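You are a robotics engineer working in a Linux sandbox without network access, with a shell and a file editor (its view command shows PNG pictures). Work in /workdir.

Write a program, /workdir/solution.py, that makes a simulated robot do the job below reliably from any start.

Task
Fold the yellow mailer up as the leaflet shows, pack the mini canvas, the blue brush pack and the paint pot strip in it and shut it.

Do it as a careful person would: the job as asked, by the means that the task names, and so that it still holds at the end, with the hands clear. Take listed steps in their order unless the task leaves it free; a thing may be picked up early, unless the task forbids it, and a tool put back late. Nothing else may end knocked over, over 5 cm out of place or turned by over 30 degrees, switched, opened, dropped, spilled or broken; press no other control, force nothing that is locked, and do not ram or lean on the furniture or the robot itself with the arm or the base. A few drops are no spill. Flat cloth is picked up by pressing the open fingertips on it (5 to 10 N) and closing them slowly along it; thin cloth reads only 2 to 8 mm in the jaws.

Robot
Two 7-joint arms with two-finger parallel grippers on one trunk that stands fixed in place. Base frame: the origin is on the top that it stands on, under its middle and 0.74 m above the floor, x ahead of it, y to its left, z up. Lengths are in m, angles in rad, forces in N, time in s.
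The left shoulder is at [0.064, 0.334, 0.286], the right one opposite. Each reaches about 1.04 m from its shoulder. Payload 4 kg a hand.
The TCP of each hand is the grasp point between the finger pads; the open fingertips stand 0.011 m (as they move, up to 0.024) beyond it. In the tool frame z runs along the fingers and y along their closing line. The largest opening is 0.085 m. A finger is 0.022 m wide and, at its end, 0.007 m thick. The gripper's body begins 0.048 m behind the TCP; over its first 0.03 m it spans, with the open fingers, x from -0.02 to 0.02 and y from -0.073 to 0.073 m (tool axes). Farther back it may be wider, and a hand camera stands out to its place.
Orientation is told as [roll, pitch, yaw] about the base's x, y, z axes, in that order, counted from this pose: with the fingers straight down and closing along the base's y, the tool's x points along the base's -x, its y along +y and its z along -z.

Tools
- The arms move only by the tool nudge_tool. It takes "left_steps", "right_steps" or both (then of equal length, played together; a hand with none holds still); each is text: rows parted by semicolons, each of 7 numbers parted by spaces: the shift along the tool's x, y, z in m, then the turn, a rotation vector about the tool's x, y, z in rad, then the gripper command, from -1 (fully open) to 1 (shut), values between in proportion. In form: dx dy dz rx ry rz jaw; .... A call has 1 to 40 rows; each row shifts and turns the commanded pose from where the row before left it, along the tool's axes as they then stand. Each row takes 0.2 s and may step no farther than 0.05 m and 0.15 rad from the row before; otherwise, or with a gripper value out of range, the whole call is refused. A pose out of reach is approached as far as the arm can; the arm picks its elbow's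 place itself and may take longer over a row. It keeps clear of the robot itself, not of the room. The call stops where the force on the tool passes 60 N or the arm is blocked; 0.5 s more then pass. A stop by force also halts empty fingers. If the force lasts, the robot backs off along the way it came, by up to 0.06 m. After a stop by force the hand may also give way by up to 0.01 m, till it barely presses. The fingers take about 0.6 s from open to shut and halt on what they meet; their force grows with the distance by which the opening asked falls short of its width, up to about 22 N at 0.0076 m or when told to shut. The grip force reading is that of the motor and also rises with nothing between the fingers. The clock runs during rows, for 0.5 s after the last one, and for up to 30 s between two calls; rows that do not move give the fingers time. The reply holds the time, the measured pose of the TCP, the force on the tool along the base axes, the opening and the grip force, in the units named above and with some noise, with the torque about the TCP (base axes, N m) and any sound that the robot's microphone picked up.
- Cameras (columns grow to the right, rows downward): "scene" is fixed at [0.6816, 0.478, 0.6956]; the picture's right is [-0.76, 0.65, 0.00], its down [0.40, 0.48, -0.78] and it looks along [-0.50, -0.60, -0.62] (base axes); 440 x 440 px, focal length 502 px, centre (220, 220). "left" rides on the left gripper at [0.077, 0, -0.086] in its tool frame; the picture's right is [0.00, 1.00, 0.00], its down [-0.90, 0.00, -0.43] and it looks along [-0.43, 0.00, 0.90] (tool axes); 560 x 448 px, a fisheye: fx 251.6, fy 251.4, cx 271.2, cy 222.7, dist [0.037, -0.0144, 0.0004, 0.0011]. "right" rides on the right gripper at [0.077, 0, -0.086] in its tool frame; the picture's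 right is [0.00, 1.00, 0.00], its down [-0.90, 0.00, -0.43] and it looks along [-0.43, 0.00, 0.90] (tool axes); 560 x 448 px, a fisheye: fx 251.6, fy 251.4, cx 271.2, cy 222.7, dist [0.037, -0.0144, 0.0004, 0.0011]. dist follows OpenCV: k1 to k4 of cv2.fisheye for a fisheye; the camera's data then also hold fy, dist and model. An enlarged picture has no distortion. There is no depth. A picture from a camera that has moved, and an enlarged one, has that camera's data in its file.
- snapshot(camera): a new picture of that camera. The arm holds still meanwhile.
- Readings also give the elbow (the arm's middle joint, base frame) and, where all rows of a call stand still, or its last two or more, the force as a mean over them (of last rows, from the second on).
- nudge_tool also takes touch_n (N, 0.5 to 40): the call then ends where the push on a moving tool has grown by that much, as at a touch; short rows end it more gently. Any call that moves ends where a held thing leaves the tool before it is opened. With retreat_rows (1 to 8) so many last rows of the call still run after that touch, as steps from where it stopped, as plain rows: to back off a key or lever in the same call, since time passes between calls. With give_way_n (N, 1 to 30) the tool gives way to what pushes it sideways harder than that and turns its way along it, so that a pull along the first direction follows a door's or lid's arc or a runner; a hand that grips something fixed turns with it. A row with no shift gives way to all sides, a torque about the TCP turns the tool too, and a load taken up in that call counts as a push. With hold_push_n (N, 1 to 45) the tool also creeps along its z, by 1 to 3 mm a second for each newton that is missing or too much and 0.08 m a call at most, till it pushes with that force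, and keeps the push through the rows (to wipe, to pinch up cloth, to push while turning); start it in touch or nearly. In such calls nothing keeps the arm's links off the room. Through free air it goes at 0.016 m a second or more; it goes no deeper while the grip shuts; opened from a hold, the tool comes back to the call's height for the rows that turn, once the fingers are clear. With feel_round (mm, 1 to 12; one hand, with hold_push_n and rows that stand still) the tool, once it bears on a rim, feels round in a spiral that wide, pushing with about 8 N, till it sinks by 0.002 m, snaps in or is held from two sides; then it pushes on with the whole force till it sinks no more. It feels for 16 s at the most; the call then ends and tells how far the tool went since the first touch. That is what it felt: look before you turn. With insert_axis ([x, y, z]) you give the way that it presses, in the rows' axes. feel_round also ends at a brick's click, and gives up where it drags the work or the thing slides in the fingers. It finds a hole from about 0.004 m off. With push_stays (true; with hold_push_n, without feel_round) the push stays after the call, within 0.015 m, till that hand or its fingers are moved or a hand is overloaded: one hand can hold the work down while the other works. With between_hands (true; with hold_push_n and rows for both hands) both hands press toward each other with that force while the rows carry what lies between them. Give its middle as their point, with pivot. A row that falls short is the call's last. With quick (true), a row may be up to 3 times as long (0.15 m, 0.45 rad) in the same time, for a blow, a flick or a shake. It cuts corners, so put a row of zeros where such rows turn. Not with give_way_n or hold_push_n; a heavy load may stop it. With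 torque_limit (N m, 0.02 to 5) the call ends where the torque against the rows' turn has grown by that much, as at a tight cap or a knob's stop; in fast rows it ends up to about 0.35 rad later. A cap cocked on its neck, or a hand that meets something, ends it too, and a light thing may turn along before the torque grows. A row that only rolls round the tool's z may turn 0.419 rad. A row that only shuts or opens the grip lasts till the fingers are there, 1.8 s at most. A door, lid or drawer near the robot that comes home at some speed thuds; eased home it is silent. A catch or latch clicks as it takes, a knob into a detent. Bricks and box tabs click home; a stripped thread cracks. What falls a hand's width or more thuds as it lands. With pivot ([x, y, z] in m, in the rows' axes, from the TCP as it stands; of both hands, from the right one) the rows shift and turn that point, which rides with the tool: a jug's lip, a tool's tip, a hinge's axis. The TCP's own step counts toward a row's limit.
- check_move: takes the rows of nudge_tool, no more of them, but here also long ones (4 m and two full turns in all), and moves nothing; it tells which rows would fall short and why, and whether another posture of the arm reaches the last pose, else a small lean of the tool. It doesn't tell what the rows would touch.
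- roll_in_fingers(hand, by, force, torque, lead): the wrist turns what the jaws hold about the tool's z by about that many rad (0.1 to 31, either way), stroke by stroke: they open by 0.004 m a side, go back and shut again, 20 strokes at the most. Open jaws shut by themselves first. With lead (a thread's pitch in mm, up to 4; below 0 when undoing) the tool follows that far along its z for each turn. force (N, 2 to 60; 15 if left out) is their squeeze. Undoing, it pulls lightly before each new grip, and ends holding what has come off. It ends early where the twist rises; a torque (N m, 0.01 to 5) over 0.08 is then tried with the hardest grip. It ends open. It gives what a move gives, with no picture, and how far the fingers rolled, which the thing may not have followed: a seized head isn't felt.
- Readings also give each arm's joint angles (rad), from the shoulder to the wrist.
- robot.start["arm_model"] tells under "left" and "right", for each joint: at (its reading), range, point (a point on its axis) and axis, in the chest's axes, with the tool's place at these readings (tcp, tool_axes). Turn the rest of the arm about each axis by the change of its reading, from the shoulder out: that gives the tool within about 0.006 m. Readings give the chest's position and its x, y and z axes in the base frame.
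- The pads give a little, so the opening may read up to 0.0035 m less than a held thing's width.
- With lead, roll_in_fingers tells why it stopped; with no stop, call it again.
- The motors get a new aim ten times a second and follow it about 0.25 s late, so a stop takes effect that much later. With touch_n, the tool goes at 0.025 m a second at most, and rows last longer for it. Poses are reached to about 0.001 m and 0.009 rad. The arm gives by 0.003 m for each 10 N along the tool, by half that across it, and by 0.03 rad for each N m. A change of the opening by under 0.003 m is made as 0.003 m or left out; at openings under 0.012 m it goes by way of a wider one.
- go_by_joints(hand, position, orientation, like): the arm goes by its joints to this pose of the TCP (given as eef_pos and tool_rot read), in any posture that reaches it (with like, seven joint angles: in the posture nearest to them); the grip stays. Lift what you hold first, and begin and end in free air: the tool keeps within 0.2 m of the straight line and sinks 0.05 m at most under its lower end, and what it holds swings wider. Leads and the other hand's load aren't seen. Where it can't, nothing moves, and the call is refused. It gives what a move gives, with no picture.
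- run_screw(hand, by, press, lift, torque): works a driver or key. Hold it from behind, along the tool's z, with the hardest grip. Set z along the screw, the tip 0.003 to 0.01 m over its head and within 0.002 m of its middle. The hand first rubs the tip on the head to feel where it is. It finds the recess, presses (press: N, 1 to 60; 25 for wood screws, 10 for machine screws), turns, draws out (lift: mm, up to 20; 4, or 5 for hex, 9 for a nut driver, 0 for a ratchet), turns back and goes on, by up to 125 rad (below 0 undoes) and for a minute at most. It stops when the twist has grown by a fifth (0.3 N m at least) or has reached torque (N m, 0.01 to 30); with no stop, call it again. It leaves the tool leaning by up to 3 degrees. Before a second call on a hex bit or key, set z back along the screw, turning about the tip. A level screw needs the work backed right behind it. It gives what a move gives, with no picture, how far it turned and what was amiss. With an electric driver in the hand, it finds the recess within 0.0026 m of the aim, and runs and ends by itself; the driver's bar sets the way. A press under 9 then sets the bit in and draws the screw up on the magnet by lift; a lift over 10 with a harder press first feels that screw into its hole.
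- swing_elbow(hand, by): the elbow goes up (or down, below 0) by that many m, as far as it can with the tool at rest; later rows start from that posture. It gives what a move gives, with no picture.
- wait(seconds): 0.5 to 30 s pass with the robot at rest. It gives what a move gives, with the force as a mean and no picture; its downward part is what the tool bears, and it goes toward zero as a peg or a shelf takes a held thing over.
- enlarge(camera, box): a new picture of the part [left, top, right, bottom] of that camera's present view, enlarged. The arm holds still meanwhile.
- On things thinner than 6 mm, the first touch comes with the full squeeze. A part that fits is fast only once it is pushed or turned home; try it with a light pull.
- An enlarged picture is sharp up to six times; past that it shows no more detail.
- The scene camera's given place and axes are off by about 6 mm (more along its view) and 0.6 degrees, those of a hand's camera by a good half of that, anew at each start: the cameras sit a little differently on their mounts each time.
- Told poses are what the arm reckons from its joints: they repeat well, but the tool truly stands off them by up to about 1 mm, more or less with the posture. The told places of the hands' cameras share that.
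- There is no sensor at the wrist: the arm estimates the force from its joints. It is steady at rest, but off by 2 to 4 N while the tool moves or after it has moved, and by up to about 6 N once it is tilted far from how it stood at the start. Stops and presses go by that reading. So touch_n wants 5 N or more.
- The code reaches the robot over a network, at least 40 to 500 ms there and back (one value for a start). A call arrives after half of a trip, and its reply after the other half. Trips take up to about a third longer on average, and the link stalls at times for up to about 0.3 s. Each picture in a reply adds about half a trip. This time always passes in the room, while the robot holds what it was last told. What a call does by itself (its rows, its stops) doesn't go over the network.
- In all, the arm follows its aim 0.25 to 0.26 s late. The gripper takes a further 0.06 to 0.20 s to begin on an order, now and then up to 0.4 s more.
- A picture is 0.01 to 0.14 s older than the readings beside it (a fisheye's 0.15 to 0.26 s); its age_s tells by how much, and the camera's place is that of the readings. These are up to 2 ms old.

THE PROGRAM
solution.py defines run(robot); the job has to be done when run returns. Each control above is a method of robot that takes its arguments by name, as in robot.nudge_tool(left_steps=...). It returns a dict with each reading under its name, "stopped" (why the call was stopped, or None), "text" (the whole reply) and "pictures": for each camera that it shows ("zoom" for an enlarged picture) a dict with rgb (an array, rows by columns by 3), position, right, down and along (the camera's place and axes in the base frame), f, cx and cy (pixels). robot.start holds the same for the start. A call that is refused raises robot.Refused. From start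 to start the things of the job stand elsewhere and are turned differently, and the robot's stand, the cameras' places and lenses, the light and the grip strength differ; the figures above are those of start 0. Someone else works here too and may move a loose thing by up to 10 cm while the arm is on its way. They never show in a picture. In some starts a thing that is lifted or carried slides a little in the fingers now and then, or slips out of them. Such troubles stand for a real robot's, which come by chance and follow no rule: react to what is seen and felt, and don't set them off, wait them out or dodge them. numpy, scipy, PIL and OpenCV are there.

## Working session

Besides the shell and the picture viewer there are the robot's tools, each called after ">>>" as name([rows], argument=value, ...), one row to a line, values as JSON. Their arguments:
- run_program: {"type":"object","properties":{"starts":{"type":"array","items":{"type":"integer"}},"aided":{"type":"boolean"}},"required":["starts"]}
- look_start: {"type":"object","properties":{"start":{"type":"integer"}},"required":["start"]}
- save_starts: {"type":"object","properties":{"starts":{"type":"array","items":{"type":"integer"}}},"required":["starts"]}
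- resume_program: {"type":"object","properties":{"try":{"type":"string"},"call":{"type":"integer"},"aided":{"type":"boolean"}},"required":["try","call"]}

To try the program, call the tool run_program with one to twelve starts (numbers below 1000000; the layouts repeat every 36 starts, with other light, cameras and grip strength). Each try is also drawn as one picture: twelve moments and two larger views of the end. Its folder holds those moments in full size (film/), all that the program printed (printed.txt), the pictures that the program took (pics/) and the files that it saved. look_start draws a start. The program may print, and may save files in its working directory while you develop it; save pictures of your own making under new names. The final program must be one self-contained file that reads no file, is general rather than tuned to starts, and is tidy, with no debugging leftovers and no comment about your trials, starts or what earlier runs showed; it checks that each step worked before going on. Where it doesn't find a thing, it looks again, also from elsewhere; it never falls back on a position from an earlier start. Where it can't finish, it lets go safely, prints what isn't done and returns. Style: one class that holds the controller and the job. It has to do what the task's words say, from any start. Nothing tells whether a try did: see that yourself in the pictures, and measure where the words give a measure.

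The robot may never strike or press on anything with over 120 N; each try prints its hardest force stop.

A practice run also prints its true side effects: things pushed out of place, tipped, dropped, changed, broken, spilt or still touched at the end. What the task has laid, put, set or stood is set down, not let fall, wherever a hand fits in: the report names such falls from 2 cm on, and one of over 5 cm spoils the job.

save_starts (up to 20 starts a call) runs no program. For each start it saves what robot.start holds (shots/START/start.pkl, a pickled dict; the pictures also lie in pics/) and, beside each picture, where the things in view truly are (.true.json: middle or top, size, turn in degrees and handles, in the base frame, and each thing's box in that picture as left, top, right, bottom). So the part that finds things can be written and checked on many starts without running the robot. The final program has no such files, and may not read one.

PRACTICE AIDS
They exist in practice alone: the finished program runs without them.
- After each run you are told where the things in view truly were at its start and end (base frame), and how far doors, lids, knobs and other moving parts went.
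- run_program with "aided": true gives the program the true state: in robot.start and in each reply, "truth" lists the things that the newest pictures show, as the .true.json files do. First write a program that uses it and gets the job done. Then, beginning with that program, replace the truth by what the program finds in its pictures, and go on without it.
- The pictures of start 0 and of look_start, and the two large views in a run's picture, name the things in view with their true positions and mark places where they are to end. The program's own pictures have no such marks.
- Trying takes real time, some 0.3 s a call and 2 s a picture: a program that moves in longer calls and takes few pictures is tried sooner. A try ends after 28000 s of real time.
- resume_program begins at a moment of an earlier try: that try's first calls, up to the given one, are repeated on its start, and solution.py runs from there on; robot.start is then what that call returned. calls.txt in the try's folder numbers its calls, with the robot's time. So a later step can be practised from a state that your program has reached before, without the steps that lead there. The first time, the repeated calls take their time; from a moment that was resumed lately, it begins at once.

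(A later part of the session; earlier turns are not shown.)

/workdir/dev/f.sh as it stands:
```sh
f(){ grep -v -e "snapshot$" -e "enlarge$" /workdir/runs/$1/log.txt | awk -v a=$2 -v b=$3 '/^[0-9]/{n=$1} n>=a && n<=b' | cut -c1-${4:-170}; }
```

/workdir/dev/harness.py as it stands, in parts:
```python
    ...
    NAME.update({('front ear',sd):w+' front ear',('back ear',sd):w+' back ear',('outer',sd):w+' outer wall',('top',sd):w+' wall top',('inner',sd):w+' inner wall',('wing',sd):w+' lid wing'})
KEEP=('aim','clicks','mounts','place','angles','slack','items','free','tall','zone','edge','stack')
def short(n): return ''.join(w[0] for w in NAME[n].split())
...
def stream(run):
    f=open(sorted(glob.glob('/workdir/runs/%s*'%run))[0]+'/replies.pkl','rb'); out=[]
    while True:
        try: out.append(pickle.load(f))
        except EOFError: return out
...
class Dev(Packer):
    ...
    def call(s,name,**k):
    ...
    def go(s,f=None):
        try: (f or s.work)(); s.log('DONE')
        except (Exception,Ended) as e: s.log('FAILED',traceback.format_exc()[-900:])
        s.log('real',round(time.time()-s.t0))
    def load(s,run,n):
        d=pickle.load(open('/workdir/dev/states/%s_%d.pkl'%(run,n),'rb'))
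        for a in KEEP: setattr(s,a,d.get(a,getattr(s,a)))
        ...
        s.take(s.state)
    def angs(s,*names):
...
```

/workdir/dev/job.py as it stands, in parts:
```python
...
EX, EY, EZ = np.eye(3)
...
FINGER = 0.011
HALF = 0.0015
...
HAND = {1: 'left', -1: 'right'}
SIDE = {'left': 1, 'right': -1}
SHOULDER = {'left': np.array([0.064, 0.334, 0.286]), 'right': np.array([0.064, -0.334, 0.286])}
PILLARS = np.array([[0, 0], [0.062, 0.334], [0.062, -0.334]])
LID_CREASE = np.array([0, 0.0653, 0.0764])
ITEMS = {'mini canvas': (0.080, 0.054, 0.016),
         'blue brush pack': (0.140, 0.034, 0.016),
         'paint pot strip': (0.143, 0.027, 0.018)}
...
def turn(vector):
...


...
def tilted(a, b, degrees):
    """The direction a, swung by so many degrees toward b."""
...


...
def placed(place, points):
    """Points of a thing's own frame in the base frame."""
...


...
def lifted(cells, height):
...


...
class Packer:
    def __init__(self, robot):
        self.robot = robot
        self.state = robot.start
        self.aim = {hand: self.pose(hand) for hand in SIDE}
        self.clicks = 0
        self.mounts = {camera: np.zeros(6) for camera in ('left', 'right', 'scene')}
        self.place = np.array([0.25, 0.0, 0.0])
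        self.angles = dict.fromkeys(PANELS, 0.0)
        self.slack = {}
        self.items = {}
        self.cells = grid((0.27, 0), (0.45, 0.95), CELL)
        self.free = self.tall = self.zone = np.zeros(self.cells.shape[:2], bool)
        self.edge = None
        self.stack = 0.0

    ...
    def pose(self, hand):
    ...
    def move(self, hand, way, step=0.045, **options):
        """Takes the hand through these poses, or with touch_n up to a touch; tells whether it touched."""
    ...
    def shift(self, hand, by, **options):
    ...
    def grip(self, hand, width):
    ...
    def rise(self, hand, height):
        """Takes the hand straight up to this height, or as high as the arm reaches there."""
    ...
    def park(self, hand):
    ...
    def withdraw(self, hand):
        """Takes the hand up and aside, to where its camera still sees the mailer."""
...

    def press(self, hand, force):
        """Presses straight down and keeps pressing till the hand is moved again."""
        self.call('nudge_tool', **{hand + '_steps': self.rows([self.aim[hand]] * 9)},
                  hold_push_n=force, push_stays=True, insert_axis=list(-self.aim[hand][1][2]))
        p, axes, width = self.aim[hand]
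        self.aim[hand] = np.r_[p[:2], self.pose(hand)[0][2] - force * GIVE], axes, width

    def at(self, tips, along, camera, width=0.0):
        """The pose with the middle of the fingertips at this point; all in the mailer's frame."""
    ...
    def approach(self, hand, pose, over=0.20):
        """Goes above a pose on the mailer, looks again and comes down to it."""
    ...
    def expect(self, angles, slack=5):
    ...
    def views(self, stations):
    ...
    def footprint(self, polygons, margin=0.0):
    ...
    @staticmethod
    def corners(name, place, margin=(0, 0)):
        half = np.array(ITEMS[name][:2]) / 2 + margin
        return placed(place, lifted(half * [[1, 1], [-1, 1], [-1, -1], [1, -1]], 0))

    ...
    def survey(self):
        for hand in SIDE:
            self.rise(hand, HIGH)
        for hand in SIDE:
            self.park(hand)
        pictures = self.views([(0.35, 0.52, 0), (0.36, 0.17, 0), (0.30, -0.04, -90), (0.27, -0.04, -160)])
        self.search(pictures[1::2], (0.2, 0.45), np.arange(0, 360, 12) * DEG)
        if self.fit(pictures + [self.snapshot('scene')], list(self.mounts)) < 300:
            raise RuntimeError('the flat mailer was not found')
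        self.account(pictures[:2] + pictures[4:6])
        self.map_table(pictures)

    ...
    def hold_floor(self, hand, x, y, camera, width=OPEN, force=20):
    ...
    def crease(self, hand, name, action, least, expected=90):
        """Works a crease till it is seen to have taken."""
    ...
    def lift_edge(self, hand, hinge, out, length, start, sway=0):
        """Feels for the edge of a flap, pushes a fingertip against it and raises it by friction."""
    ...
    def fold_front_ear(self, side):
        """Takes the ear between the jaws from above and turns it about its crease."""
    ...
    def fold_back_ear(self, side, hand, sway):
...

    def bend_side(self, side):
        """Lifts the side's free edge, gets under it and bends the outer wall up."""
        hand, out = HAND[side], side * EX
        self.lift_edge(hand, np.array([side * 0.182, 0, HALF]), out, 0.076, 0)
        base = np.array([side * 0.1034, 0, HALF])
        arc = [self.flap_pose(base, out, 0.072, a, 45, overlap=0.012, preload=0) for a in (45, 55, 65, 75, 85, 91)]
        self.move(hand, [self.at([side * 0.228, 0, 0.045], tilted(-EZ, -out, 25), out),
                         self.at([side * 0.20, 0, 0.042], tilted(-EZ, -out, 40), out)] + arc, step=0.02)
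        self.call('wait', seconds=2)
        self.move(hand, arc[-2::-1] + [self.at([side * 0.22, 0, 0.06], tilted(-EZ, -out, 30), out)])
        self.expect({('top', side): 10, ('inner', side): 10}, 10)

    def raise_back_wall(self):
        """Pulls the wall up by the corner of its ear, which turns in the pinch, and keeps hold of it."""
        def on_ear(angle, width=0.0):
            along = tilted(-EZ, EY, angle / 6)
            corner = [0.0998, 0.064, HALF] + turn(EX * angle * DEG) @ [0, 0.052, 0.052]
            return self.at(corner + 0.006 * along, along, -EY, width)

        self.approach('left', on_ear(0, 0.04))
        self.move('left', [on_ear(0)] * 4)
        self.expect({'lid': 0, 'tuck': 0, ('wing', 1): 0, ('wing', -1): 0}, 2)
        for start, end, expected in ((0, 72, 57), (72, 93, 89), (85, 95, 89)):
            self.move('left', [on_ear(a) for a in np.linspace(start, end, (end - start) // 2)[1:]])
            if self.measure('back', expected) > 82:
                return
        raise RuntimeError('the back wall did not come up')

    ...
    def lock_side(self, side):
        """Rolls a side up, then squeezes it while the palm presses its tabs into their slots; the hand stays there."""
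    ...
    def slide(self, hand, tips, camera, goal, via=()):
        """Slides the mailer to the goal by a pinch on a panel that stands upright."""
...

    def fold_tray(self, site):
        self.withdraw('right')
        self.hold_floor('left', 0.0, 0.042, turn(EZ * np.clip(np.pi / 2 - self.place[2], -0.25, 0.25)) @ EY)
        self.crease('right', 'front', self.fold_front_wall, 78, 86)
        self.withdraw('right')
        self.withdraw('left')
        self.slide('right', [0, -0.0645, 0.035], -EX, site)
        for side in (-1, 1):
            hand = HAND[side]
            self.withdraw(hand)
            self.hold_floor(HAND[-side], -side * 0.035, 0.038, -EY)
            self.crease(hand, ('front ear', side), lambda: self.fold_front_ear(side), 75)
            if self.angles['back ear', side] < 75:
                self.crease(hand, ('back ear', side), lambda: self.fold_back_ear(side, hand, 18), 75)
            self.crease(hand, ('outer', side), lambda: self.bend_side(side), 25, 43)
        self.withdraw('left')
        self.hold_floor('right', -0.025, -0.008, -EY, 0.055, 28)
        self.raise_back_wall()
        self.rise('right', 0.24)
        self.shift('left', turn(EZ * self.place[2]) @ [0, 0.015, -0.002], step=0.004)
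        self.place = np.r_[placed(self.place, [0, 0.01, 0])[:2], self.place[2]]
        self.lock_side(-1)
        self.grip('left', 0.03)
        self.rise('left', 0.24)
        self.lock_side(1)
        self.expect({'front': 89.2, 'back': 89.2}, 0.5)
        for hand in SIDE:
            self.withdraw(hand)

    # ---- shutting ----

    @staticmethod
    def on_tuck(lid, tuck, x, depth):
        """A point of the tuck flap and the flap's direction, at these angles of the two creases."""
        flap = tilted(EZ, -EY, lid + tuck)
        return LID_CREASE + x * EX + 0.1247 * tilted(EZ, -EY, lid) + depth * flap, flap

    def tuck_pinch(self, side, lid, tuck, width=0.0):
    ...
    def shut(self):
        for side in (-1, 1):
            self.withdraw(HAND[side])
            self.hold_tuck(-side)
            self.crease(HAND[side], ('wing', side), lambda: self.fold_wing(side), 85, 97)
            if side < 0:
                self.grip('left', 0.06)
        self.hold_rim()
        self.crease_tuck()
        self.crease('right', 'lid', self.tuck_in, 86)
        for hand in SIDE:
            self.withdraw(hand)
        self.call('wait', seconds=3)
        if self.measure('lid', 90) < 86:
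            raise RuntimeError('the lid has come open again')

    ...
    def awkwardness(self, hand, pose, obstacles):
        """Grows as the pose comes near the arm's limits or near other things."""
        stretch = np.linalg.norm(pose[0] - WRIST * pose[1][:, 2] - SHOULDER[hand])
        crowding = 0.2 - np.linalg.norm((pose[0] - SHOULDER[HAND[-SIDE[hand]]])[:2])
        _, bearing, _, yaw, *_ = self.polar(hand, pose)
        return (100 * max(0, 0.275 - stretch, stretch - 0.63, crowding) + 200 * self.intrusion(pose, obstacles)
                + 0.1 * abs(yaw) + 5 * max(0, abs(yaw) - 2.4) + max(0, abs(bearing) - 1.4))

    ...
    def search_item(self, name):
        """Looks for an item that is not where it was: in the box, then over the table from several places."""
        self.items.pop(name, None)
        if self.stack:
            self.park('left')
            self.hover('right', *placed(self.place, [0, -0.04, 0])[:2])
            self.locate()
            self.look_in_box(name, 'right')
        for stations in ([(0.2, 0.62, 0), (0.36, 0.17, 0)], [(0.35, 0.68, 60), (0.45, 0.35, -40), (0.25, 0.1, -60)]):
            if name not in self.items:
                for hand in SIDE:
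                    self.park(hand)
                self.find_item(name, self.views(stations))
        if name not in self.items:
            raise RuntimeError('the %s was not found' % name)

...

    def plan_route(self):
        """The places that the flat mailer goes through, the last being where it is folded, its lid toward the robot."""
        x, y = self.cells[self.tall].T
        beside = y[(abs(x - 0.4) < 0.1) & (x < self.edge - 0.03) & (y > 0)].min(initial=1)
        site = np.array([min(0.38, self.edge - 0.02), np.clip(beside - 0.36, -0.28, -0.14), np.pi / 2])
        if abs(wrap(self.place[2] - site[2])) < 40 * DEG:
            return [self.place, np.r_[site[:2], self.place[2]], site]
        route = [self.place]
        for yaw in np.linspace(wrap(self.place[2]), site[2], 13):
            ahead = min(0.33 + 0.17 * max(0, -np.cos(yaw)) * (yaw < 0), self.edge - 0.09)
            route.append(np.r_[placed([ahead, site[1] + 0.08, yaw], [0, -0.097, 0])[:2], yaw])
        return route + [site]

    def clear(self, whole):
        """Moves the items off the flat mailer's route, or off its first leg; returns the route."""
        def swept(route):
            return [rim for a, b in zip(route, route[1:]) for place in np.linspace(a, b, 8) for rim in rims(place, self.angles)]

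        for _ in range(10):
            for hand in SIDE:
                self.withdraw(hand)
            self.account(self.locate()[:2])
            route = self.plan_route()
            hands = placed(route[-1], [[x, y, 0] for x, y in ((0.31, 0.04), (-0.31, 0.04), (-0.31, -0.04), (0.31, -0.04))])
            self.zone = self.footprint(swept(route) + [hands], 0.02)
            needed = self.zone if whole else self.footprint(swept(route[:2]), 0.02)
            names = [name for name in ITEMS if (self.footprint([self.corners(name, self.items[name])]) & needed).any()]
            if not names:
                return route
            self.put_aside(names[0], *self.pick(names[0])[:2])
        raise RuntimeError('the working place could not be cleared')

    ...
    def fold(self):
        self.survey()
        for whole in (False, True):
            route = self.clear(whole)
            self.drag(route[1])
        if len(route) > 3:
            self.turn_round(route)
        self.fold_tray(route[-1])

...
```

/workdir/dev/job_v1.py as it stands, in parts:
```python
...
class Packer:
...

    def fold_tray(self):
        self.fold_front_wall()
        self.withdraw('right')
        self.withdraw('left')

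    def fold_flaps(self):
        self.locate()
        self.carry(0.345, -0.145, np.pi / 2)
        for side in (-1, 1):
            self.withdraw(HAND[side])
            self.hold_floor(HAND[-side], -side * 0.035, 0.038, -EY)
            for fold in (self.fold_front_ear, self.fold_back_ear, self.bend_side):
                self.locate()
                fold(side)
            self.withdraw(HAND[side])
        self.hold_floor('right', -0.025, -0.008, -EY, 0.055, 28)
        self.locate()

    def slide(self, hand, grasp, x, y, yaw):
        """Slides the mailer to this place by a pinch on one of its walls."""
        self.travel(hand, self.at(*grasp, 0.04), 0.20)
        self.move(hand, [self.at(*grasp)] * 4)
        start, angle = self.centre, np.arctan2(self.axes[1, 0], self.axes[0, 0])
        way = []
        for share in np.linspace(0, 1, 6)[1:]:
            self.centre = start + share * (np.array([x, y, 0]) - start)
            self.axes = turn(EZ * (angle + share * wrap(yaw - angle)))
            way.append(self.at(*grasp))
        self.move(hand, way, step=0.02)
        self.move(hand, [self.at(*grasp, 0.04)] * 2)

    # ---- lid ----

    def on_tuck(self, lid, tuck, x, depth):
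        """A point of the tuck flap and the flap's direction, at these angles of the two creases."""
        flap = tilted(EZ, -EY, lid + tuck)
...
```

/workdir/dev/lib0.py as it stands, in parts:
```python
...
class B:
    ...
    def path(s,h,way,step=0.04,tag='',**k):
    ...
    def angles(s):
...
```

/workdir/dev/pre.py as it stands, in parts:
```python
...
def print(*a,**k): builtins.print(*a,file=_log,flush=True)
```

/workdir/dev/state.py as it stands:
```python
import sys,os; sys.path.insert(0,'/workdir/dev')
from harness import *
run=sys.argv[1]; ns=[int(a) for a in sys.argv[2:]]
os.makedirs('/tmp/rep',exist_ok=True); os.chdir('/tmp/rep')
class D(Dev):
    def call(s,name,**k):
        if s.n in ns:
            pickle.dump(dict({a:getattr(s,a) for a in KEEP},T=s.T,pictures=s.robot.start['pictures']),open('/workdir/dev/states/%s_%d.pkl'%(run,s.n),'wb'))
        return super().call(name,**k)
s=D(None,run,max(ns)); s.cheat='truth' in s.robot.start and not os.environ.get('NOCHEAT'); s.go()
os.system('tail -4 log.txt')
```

```bash
cd /workdir; (NOCHEAT=1 python dev/state.py 045_start37 141 > /tmp/a.txt 2>&1 &) ; . dev/f.sh; f 045_start69 224 238 150; python - <<'E'
import sys; sys.path.insert(0,'/workdir/dev')
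from harness import *
last=None
for i,rec in enumerate(stream('045_start69')):
    for t in rec[1].get('truth',[]):
        if t['name']=='leaflet' and t['centre'][1]>0 and (t['centre'],t['yaw'])!=last: last=(t['centre'],t['yaw']); print(i,last)
E
python dev/mont.py 2 700 runs/045_start69/film/11*.png $(ls runs/045_start69/pics/*right*.png | tail -3 | head -1)
```

```text
224 477 raise_elbow<approach swing_elbow left [1.1 0.5 0.5 1.6 -0.3 1.1 -2.1] -> [1. 0.5 0.3 1.6 -0.1 1.1 -2.2] ['left hand out of reach, approached a
FIT approach<lift_edge<bend_side 356 [-0.3 -0.3 -0.4] lfe 86/90 lbe 87/91 liw 10/14
228 481 approach<lift_edge L tip[277 -1 8] e[0 -1 0] F[-1 1 -3] w0.0
229 483 lift_edge<bend_side L tip[269 -2 0] e[4 -2 3] F[7 2 8] w0.0
230 486 lift_edge<bend_side L tip[257 -2 43] e[6 -2 0] F[9 0 2] w0.0 riw=20 rwt=15
231 490 bend_side<fold_tray L tip[112 -1 53] e[1 -1 0] F[1 -1 -2] w0.0 rwt=1 row=80 riw=11 low=43 box(382, -288, 89, 0)
232 492 bend_side<fold_tray wait
233 495 bend_side<fold_tray L tip[220 -1 60] e[0 -1 0] F[0 1 -2] w0.0 row=40
234 496 rise<fold_tray L tip[221 0 179] e[1 0 0] F[-1 0 -2] w0.0
FIT measure<measure<fold_tray 356 [-0.7 -1.3 -0.2] rwt 5/1 riw 6/11 lfe 86/90 lbe 87/90 liw 10/14
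MEASURE ('outer', 1) 40 true 40.4 [0, 15101, 12048, 7728, 2637, 5, 2362, 3532, 4210, 4729, 5173, 5548, 5445, 5212]
238 500 rise<hover L tip[232 3 298] e[0 0 -1] F[0 0 -1] w0.0
0 ([0.435, 0.295, 0.133], -86.0)
```

View /tmp/m.png

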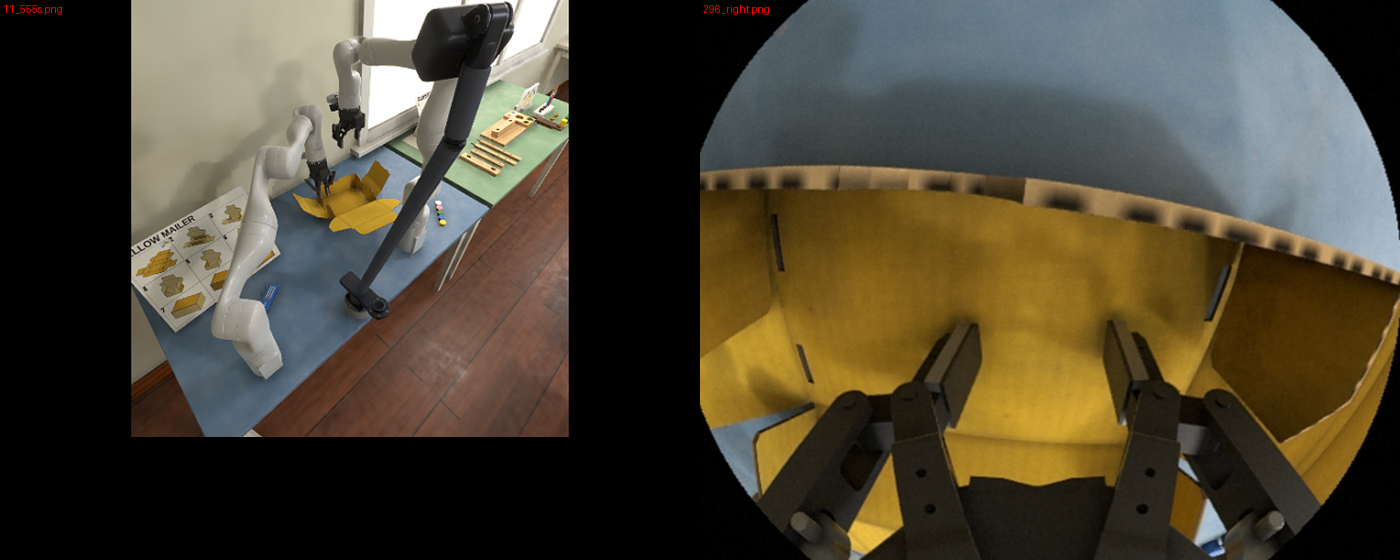

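```bash
cd /workdir; sleep 100; cat /tmp/a.txt; ls dev/states | tail -3; sed -n 139,143p runs/045_start37/calls.txt | cut -c1-120
cat > solution.py <<'E'
import sys; sys.path.insert(0,'/workdir/dev')
from harness import *
def run(robot):
    s=Dev(robot); s.load('045_start37',141)
    def bend(side):
        hand,out=HAND[side],side*EX
        N=[('outer',side),('top',side),('inner',side)]
        def finger(angle,lean,radius=0.118):
            corner=0.1034*out+radius*tilted(out,EZ,angle)
            return s.at(corner+FINGER*tilted(out,-EZ,lean),tilted(-EZ,-out,lean),out)
        s.lift_edge(hand,np.array([side*0.182,0,HALF]),out,0.076,0); s.angs(*N)
        s.move(hand,[finger(22,25,0.126)],step=0.01); s.angs(*N)
        s.move(hand,[finger(25,30)],step=0.01); s.angs(*N)
        for a in (40,55,70,85,100,110):
            s.move(hand,[finger(b,np.interp(b,[25,70],[30,45])) for b in (a-7,a)],step=0.015); s.angs(*N)
        s.call('wait',seconds=2); s.angs(*N)
        s.move(hand,[finger(b,np.interp(b,[25,70],[30,45])) for b in range(100,25,-10)]); s.angs(*N)
        s.rise(hand,0.2); s.angs(*N)
        s.call('wait',seconds=10); s.call('snapshot',camera='right'); s.angs(*N)
    s.go(lambda: bend(-1))
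E
```

```text
                    ^^^^^^^^^^^^^
harness.Ended

real 31
044_start66_s.pkl
044_start69_s.pkl
045_start37_141.pkl
139 273.6 s snapshot
140 273.8 s snapshot
141 274.0 s enlarge
142 276.2 s nudge_tool
143 276.3 s snapshot
```

>>> resume_program(try="045_start37", call=141, aided=true)

```text
start 37: the program ran to its end; ended at 310 s after 20 calls; force stops 0; side effects: kit box is still touched; picture: runs/046_start37/film.png
truly, at the start (base frame, m): yellow mailer middle [0.242, -0.121, 0.002], turned 80.0 degrees; mini canvas middle [0.17, 0.305, 0.008], turned -151.0 degrees; yellow mailer inside top [0.238, -0.121, 0.003], turned 80.0 degrees; blue brush pack middle [0.229, -0.551, 0.008], turned 88.0 degrees; paint pot strip middle [0.098, 0.169, 0.009], turned 122.0 degrees; yellow mailer right front ear middle [0.362, -0.011, 0.002], turned to -0.0 degrees (shut 90.0, open 0.0); yellow mailer right inner wall middle [0.279, 0.098, 0.002], turned to 0.0 degrees (shut 90.0, open 0.0); yellow mailer right wall top middle [0.272, 0.058, 0.002], turned to 0.0 degrees (shut 90.0, open 0.0); yellow mailer right outer wall middle [0.265, 0.018, 0.002], turned to -0.0 degrees (shut 90.0, open 0.0); yellow mailer front wall middle [0.342, -0.138, 0.002], turned to 0.0 degrees (shut 90.0, open 0.0); yellow mailer left front ear middle [0.319, -0.265, 0.002], turned to -0.0 degrees (shut 90.0, open 0.0); yellow mailer left inner wall middle [0.205, -0.34, 0.002], turned to 0.0 degrees (shut 90.0, open 0.0); yellow mailer right back ear middle [0.164, 0.023, 0.002], turned to 0.0 degrees (shut 90.0, open 0.0); yellow mailer left wall top middle [0.211, -0.301, 0.002], turned to 0.0 degrees (shut 90.0, open 0.0); yellow mailer left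 outer wall middle [0.218, -0.26, 0.002], turned to -0.0 degrees (shut 90.0, open 0.0); yellow mailer back wall middle [0.141, -0.104, 0.002], turned to -0.0 degrees (shut 90.0, open 0.0)
truly, at the end (base frame, m): yellow mailer middle [0.343, -0.139, 0.002], turned 90.0 degrees; mini canvas middle [0.17, 0.305, 0.008], turned -151.0 degrees; yellow mailer inside top [0.339, -0.139, 0.003], turned 90.0 degrees; blue brush pack middle [0.229, -0.551, 0.008], turned 88.0 degrees; paint pot strip middle [0.098, 0.169, 0.009], turned 122.0 degrees; yellow mailer back wall middle [0.241, -0.14, 0.002], turned to 0.0 degrees (shut 90.0, open 0.0); yellow mailer front wall middle [0.41, -0.139, 0.039], turned to 86.1 degrees (shut 90.0, open 0.0); yellow mailer right back ear middle [0.242, -0.011, 0.002], turned to 0.2 degrees (shut 90.0, open 0.0); yellow mailer right outer wall middle [0.342, 0.002, 0.002], turned to 0.1 degrees (shut 90.0, open 0.0); yellow mailer left inner wall middle [0.344, -0.308, 0.098], turned to 16.0 degrees (shut 90.0, open 0.0); yellow mailer left back ear middle [0.244, -0.24, 0.031], turned to 89.0 degrees (shut 90.0, open 0.0); yellow mailer right front ear middle [0.415, -0.011, 0.037], turned to -12.8 degrees (shut 90.0, open 0.0); yellow mailer left front ear middle [0.381, -0.238, 0.04], turned to 91.3 degrees (shut 90.0, open 0.0); yellow mailer right wall top middle [0.342, 0.042, 0.002], turned to -0.0 degrees (shut 90.0, open 0.0); yellow mailer left wall top middle [0.344, -0.295, 0.06], turned to 8.9 degrees (shut 90.0, open 0.0); yellow mailer lid middle [0.142, -0.141, 0.002], turned to -0.0 degrees (shut 90.0, open 0.0)
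truly, parts that move: yellow mailer right front ear turns from 90 (shut) to 0 (open) degrees: -0 at the start, -27.9 to 0.2 on the way, -12.8 at the end; yellow mailer right inner wall turns from 90 (shut) to 0 (open) degrees: 0 at the start, 0 to 0 on the way, 0 at the end; yellow mailer right wall top turns from 90 (shut) to 0 (open) degrees: 0 at the start, 0 to 0 on the way, -0 at the end; yellow mailer right outer wall turns from 90 (shut) to 0 (open) degrees: -0 at the start, -0 to 0.1 on the way, 0.1 at the end; yellow mailer front wall turns from 90 (shut) to 0 (open) degrees: 0 at the start, 0 to 147 on the way, 86.1 at the end; yellow mailer left front ear turns from 90 (shut) to 0 (open) degrees: -0 at the start, -27.9 to 156 on the way, 91.3 at the end; yellow mailer left inner wall turns from 90 (shut) to 0 (open) degrees: 0 at the start, 0 to 34.8 on the way, 16 at the end; yellow mailer right back ear turns from 90 (shut) to 0 (open) degrees: 0 at the start, 0 to 0.2 on the way, 0.2 at the end
```

```bash
cd /workdir; . dev/f.sh; f $(ls runs | tail -1) 0 999 150
```

```text
142 276 approach<lift_edge R tip[-278 -1 177] e[-1 -1 1] F[0 0 1] w0.0 fw=86 lbe=89 rfe=-13 lfe=90 box(343, -141, 90, 0) canvas[170 305 8 -151 0] brus
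FIT approach<lift_edge<bend 259 [-0.2 -0.5  0.1] 
146 279 approach<lift_edge R tip[-276 0 7] e[1 0 -1] F[-1 0 1] w0.0
147 281 lift_edge<bend R tip[-269 -1 0] e[-4 -1 3] F[-11 0 9] w0.0
148 283 lift_edge<bend R tip[-255 -2 45] e[-4 -2 1] F[-12 -2 6] w0.0 liw=22 lwt=14
   ANG low=-0.0 lwt=14.4 liw=21.5
149 285 bend R tip[-230 0 42] e[1 0 0] F[-2 1 1] w0.0 liw=30 lwt=9 low=10 box(343, -139, 90, 0)
   ANG low=9.7 lwt=9.3 liw=30.4
150 286 bend R tip[-219 0 45] e[1 0 0] F[-2 0 1] w0.0 liw=32 low=12
   ANG low=11.9 lwt=10.0 liw=31.7
151 287 bend R tip[-203 0 70] e[0 0 0] F[-1 -1 -2] w0.0 liw=28 low=27
   ANG low=27.2 lwt=8.7 liw=27.9
152 288 bend R tip[-179 0 89] e[0 0 0] F[-2 -1 -1] w0.0 low=43
   ANG low=42.7 lwt=8.3 liw=27.2
153 289 bend R tip[-151 1 103] e[0 1 0] F[-2 -2 0] w0.0 liw=26 low=59
   ANG low=58.8 lwt=7.5 liw=25.7
154 291 bend R tip[-122 0 110] e[0 0 0] F[-2 0 0] w0.0 liw=24 lwt=6 low=75
   ANG low=75.1 lwt=6.3 liw=23.7
155 292 bend R tip[-90 1 108] e[0 1 0] F[-3 0 0] w0.0 low=90
   ANG low=90.3 lwt=6.7 liw=23.9
156 293 bend R tip[-72 0 103] e[-1 0 0] F[-5 -2 1] w0.0 liw=35 lwt=22 lfe=108
   ANG low=91.2 lwt=22.3 liw=34.8
157 295 bend wait
   ANG low=91.2 lwt=22.2 liw=34.8
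158 298 bend R tip[-214 1 52] e[1 1 -1] F[-2 -2 0] w0.0 liw=16 lwt=9 low=48 lfe=91
   ANG low=47.7 lwt=9.0 liw=16.0
159 299 rise<bend R tip[-214 1 179] e[1 1 0] F[-1 -3 0] w0.0
   ANG low=47.7 lwt=9.0 liw=16.0
160 310 bend wait
   ANG low=47.7 lwt=8.9 liw=16.0
DONE
real 49
```

```bash
cd /workdir; python - <<'E'
s=open('dev/job.py').read()
def rep(a,b):
    global s
    assert s.count(a)==1,(s.count(a),a)
    s=s.replace(a,b)
a=s.index('    def bend_side('); b=s.index('    def raise_back_wall(')
s=s[:a]+'''    def bend_side(self, side):
        """Lifts the side's free edge, gets under it and carries the whole side round the outer wall's crease."""
        hand, out = HAND[side], side * EX

        def under(angle, radius=0.118):
            lean = np.interp(angle, [22, 25, 70], [25, 30, 45])
            corner = 0.1034 * out + radius * tilted(out, EZ, angle)
            return self.at(corner + FINGER * tilted(out, -EZ, lean), tilted(-EZ, -out, lean), out)

        self.lift_edge(hand, np.array([side * 0.182, 0, HALF]), out, 0.076, 0)
        arc = [under(angle) for angle in np.linspace(25, 101, 12)]
        self.move(hand, [under(22, 0.126)] + arc, step=0.014)
        self.call('wait', seconds=2)
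        self.move(hand, arc[-2::-1] + [under(25, 0.135)])
        self.expect({('top', side): 3, ('inner', side): 12}, 8)

'''+s[b:]
rep('''    def press(self, hand, force):''','''    def both(self, leave):
        """Parks or withdraws both hands, first the one that is farther over on the other's side."""
        for hand in sorted(SIDE, key=lambda hand: SIDE[hand] * self.aim[hand][0][1]):
            leave(hand)

    def press(self, hand, force):''')
rep('''        for hand in SIDE:
            self.park(hand)
        pictures = self.views(''','''        self.both(self.park)
        pictures = self.views(''')
rep('''            if name not in self.items:
                for hand in SIDE:
                    self.park(hand)
''','''            if name not in self.items:
                self.both(self.park)
''')
rep('''            for hand in SIDE:
                self.park(hand)
            hand, way, style''','''            self.both(self.park)
            hand, way, style''')
rep('''            for hand in SIDE:
                self.withdraw(hand)
            self.account''','''            self.both(self.withdraw)
            self.account''')
rep('''        self.crease('right', 'lid', self.tuck_in, 86)
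        for hand in SIDE:
            self.withdraw(hand)
''','''        self.crease('right', 'lid', self.tuck_in, 86)
        self.both(self.withdraw)
''')
rep('''        if self.stack:
            self.park('left')
''','''        if self.stack:
            self.both(self.park)
''')
rep('''        crowding = 0.2 - np.linalg.norm((pose[0] - SHOULDER[HAND[-SIDE[hand]]])[:2])
''','''        other = HAND[-SIDE[hand]]
        crowding = 0.2 - min(np.linalg.norm((pose[0] - point)[:2]) for point in (SHOULDER[other], self.aim[other][0]))
''')
a=s.index('    def fold_tray('); b=s.index('    # ---- shutting')
s=s[:a]+'''    def fold_tray(self):
        walls, back, last = self.sites
        self.withdraw('right')
        self.hold_floor('left', 0.0, 0.042, turn(EZ * np.clip(np.pi / 2 - self.place[2], -0.25, 0.25)) @ EY)
        self.crease('right', 'front', self.fold_front_wall, 78, 86)
        self.both(self.withdraw)
        self.slide('right', [0, -0.0645, 0.035], -EX, walls)
        for side in (-1, 1):
            hand = HAND[side]
            self.withdraw(hand)
            self.hold_floor(HAND[-side], -side * 0.035, 0.038, -EY)
            self.crease(hand, ('front ear', side), lambda: self.fold_front_ear(side), 75)
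            if self.angles['back ear', side] < 75:
                self.crease(hand, ('back ear', side), lambda: self.fold_back_ear(side, hand, 18), 75)
            self.crease(hand, ('outer', side), lambda: self.bend_side(side), 25, 45)
        self.withdraw('left')
        if back[1] > walls[1] + 0.01:
            self.slide('right', [0, -0.0645, 0.035], -EX, back)
        self.hold_floor('right', -0.025, -0.008, -EY, 0.055, 28)
        self.raise_back_wall()
        self.rise('right', 0.24)
        self.shift('left', turn(EZ * self.place[2]) @ [0, 0.015, -0.002], step=0.004)
        self.place = np.r_[placed(self.place, [0, 0.01, 0])[:2], self.place[2]]
        self.lock_side(-1)
        self.grip('left', 0.03)
        self.rise('left', 0.24)
        if last[1] < back[1] - 0.01:
            self.slide('right', [-0.1, -0.005, 0.045], -EY, last)
            self.approach('right', self.at([-0.1, 0, 0.01], -EZ, -EY, 0.016))
            self.press('right', 28)
        self.lock_side(1)
        self.expect({'front': 89.2, 'back': 89.2}, 0.5)
        self.both(self.withdraw)

'''+s[b:]
rep('''        x, y = self.cells[self.tall].T
        beside = y[(abs(x - 0.4) < 0.1) & (x < self.edge - 0.03) & (y > 0)].min(initial=1)
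        site = np.array([min(0.38, self.edge - 0.02), np.clip(beside - 0.36, -0.28, -0.14), np.pi / 2])
''','''        site = self.sites[0]
''')
rep('''    def plan_route(self):''','''    def plan_sites(self):
        """Where the walls and ears are folded, the back wall is raised and the last side is rolled.

        They are one place unless a tall thing on the left leaves the leaning hand too little room. Then the first
        stays in that arm's reach and the second keeps the rising lid off the right shoulder.
        """
        x, y = self.cells[self.tall].T
        aside = min(-0.14, y[(abs(x - 0.4) < 0.1) & (x < self.edge - 0.03) & (y > 0)].min(initial=1) - 0.435)
        ahead = min(0.38, self.edge - 0.02)
        self.sites = np.array([[ahead, max(aside, -0.275), np.pi / 2], [ahead, max(aside, -0.195), np.pi / 2],
                               [ahead - 0.03, max(aside, -0.36), np.pi / 2]])

    def plan_route(self):''')
rep('''            self.zone = self.footprint(swept(route) + [hands], 0.02)''','''            self.zone = self.footprint(swept(route + list(self.sites)) + hands, 0.02)''')
rep('''            hands = placed(route[-1], [[x, y, 0] for x, y in ((0.31, 0.04), (-0.31, 0.04), (-0.31, -0.04), (0.31, -0.04))])''',
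    '''            hands = [placed(site, lifted(RECTANGLE * [0.31, 0.04], 0)) for site in self.sites[:2]]''')
rep('''        return placed(place, lifted(half * [[1, 1], [-1, 1], [-1, -1], [1, -1]], 0))''','''        return placed(place, lifted(RECTANGLE * ITEMS[name][:2] / 2, 0))''')
rep('''    def corners(name, place, margin=(0, 0)):
        half = np.array(ITEMS[name][:2]) / 2 + margin
''','''    def corners(name, place):
''')
rep("PILLARS =","RECTANGLE = np.array([[1, 1], [-1, 1], [-1, -1], [1, -1]])\nPILLARS =")
rep('''        self.survey()
        for whole''','''        self.survey()
        self.plan_sites()
        for whole''')
rep("self.fold_tray(route[-1])","self.fold_tray()")
rep("        self.edge = None\n","        self.edge = self.sites = None\n")
open('dev/job.py','w').write(s)
h=open('dev/harness.py').read()
h=h.replace("'edge','stack')","'edge','stack','sites')")
open('dev/harness.py','w').write(h)
E
grep -n "self.slide\|for hand in SIDE" dev/job.py; . dev/f.sh; f 045_start66 340 362 210
```

```text
269:        self.aim = {hand: self.pose(hand) for hand in SIDE}
592:        for hand in SIDE:
767:        self.slide('right', [0, -0.0645, 0.035], -EX, walls)
778:            self.slide('right', [0, -0.0645, 0.035], -EX, back)
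788:            self.slide('right', [-0.1, -0.005, 0.045], -EY, last)
1082:        self.slide('right', [-0.1, -0.005, 0.045], -EY, [min(0.30, self.edge - 0.07), -0.24, np.pi / 2])
1167:        self.slide(hand, [side * 0.0998, 0.10, 0.03], lid * EY, route[-1], route[2:-1])
1183:        for hand in SIDE:
340 623 rise<hover R tip[-101 -5 296] e[0 0 -1] F[0 0 -3] w40.4
341 626 hover<park R tip[-279 -51 310] e[1 -2 1] F[-1 0 -3] w85.0
342 626 reaches<choose check_move ['every row is in reach']
CHOSE right [0.06  0.163 0.023] ((3.141592653589793, 0, 0),) n 31 top 0.32
343 633 pick<pack R tip[402 244 110] e[-1 3 1] F[-2 0 0] w85.0
FIND mini canvas 1.33 [ 60. 161. 242.] [0. 0. 0.]
345 636 pick<pack R tip[400 244 36] e[0 3 1] F[-2 2 -2] w85.0
346 637 pick<pack R tip[400 244 13] e[-1 3 1] F[-2 1 -1] w85.0
347 639 grip<pick R tip[400 244 5] e[0 3 2] F[-2 0 1] w54.4 canvas[57 162 8 -118 0]
348 641 pick<pack R tip[400 244 20] e[-1 3 1] F[0 0 -1] w13.7 STOP stopped in row 2 (right hand): the held thing left the tool; the commanded pose is now the measured one
349 641 pick<pack R tip[400 243 21] e[-1 2 2] F[-1 0 -1] w0.0 STOP stopped in row 1 (right hand): the held thing left the tool; the commanded pose is now the measured one
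350 642 pick<pack R tip[401 241 20] e[0 0 1] F[1 0 1] w0.0
351 644 grip<pick R tip[399 242 32] e[-1 1 0] F[-1 0 -1] w84.8
352 647 rise<hover R tip[399 242 309] e[-1 1 0] F[-1 1 0] w84.8
353 653 hover<park R tip[-281 -48 308] e[-1 2 -1] F[0 -1 -2] w84.8
354 653 reaches<choose check_move ['every row is in reach']
CHOSE right [0.06  0.161 0.023] ((3.141592653589793, 0, 0),) n 31 top 0.32
355 661 pick<pack R tip[401 241 106] e[0 0 -3] F[-3 -1 -1] w84.8
FIND mini canvas 1.32 [ 58. 161. 242.] [1. 0. 0.]
357 663 pick<pack R tip[400 243 31] e[0 0 -3] F[-1 -1 -2] w84.8
358 665 pick<pack R tip[400 242 9] e[-1 0 -3] F[0 0 0] w84.8
359 667 grip<pick R tip[400 242 0] e[-1 0 -3] F[-1 0 -1] w54.0
360 668 pick<pack R tip[400 242 20] e[-1 0 -3] F[-1 0 -2] w54.0 canvas[58 160 28 -119 0]
FIT put_in<pack 395 [ 0.6  0.1 -0.1] 
```

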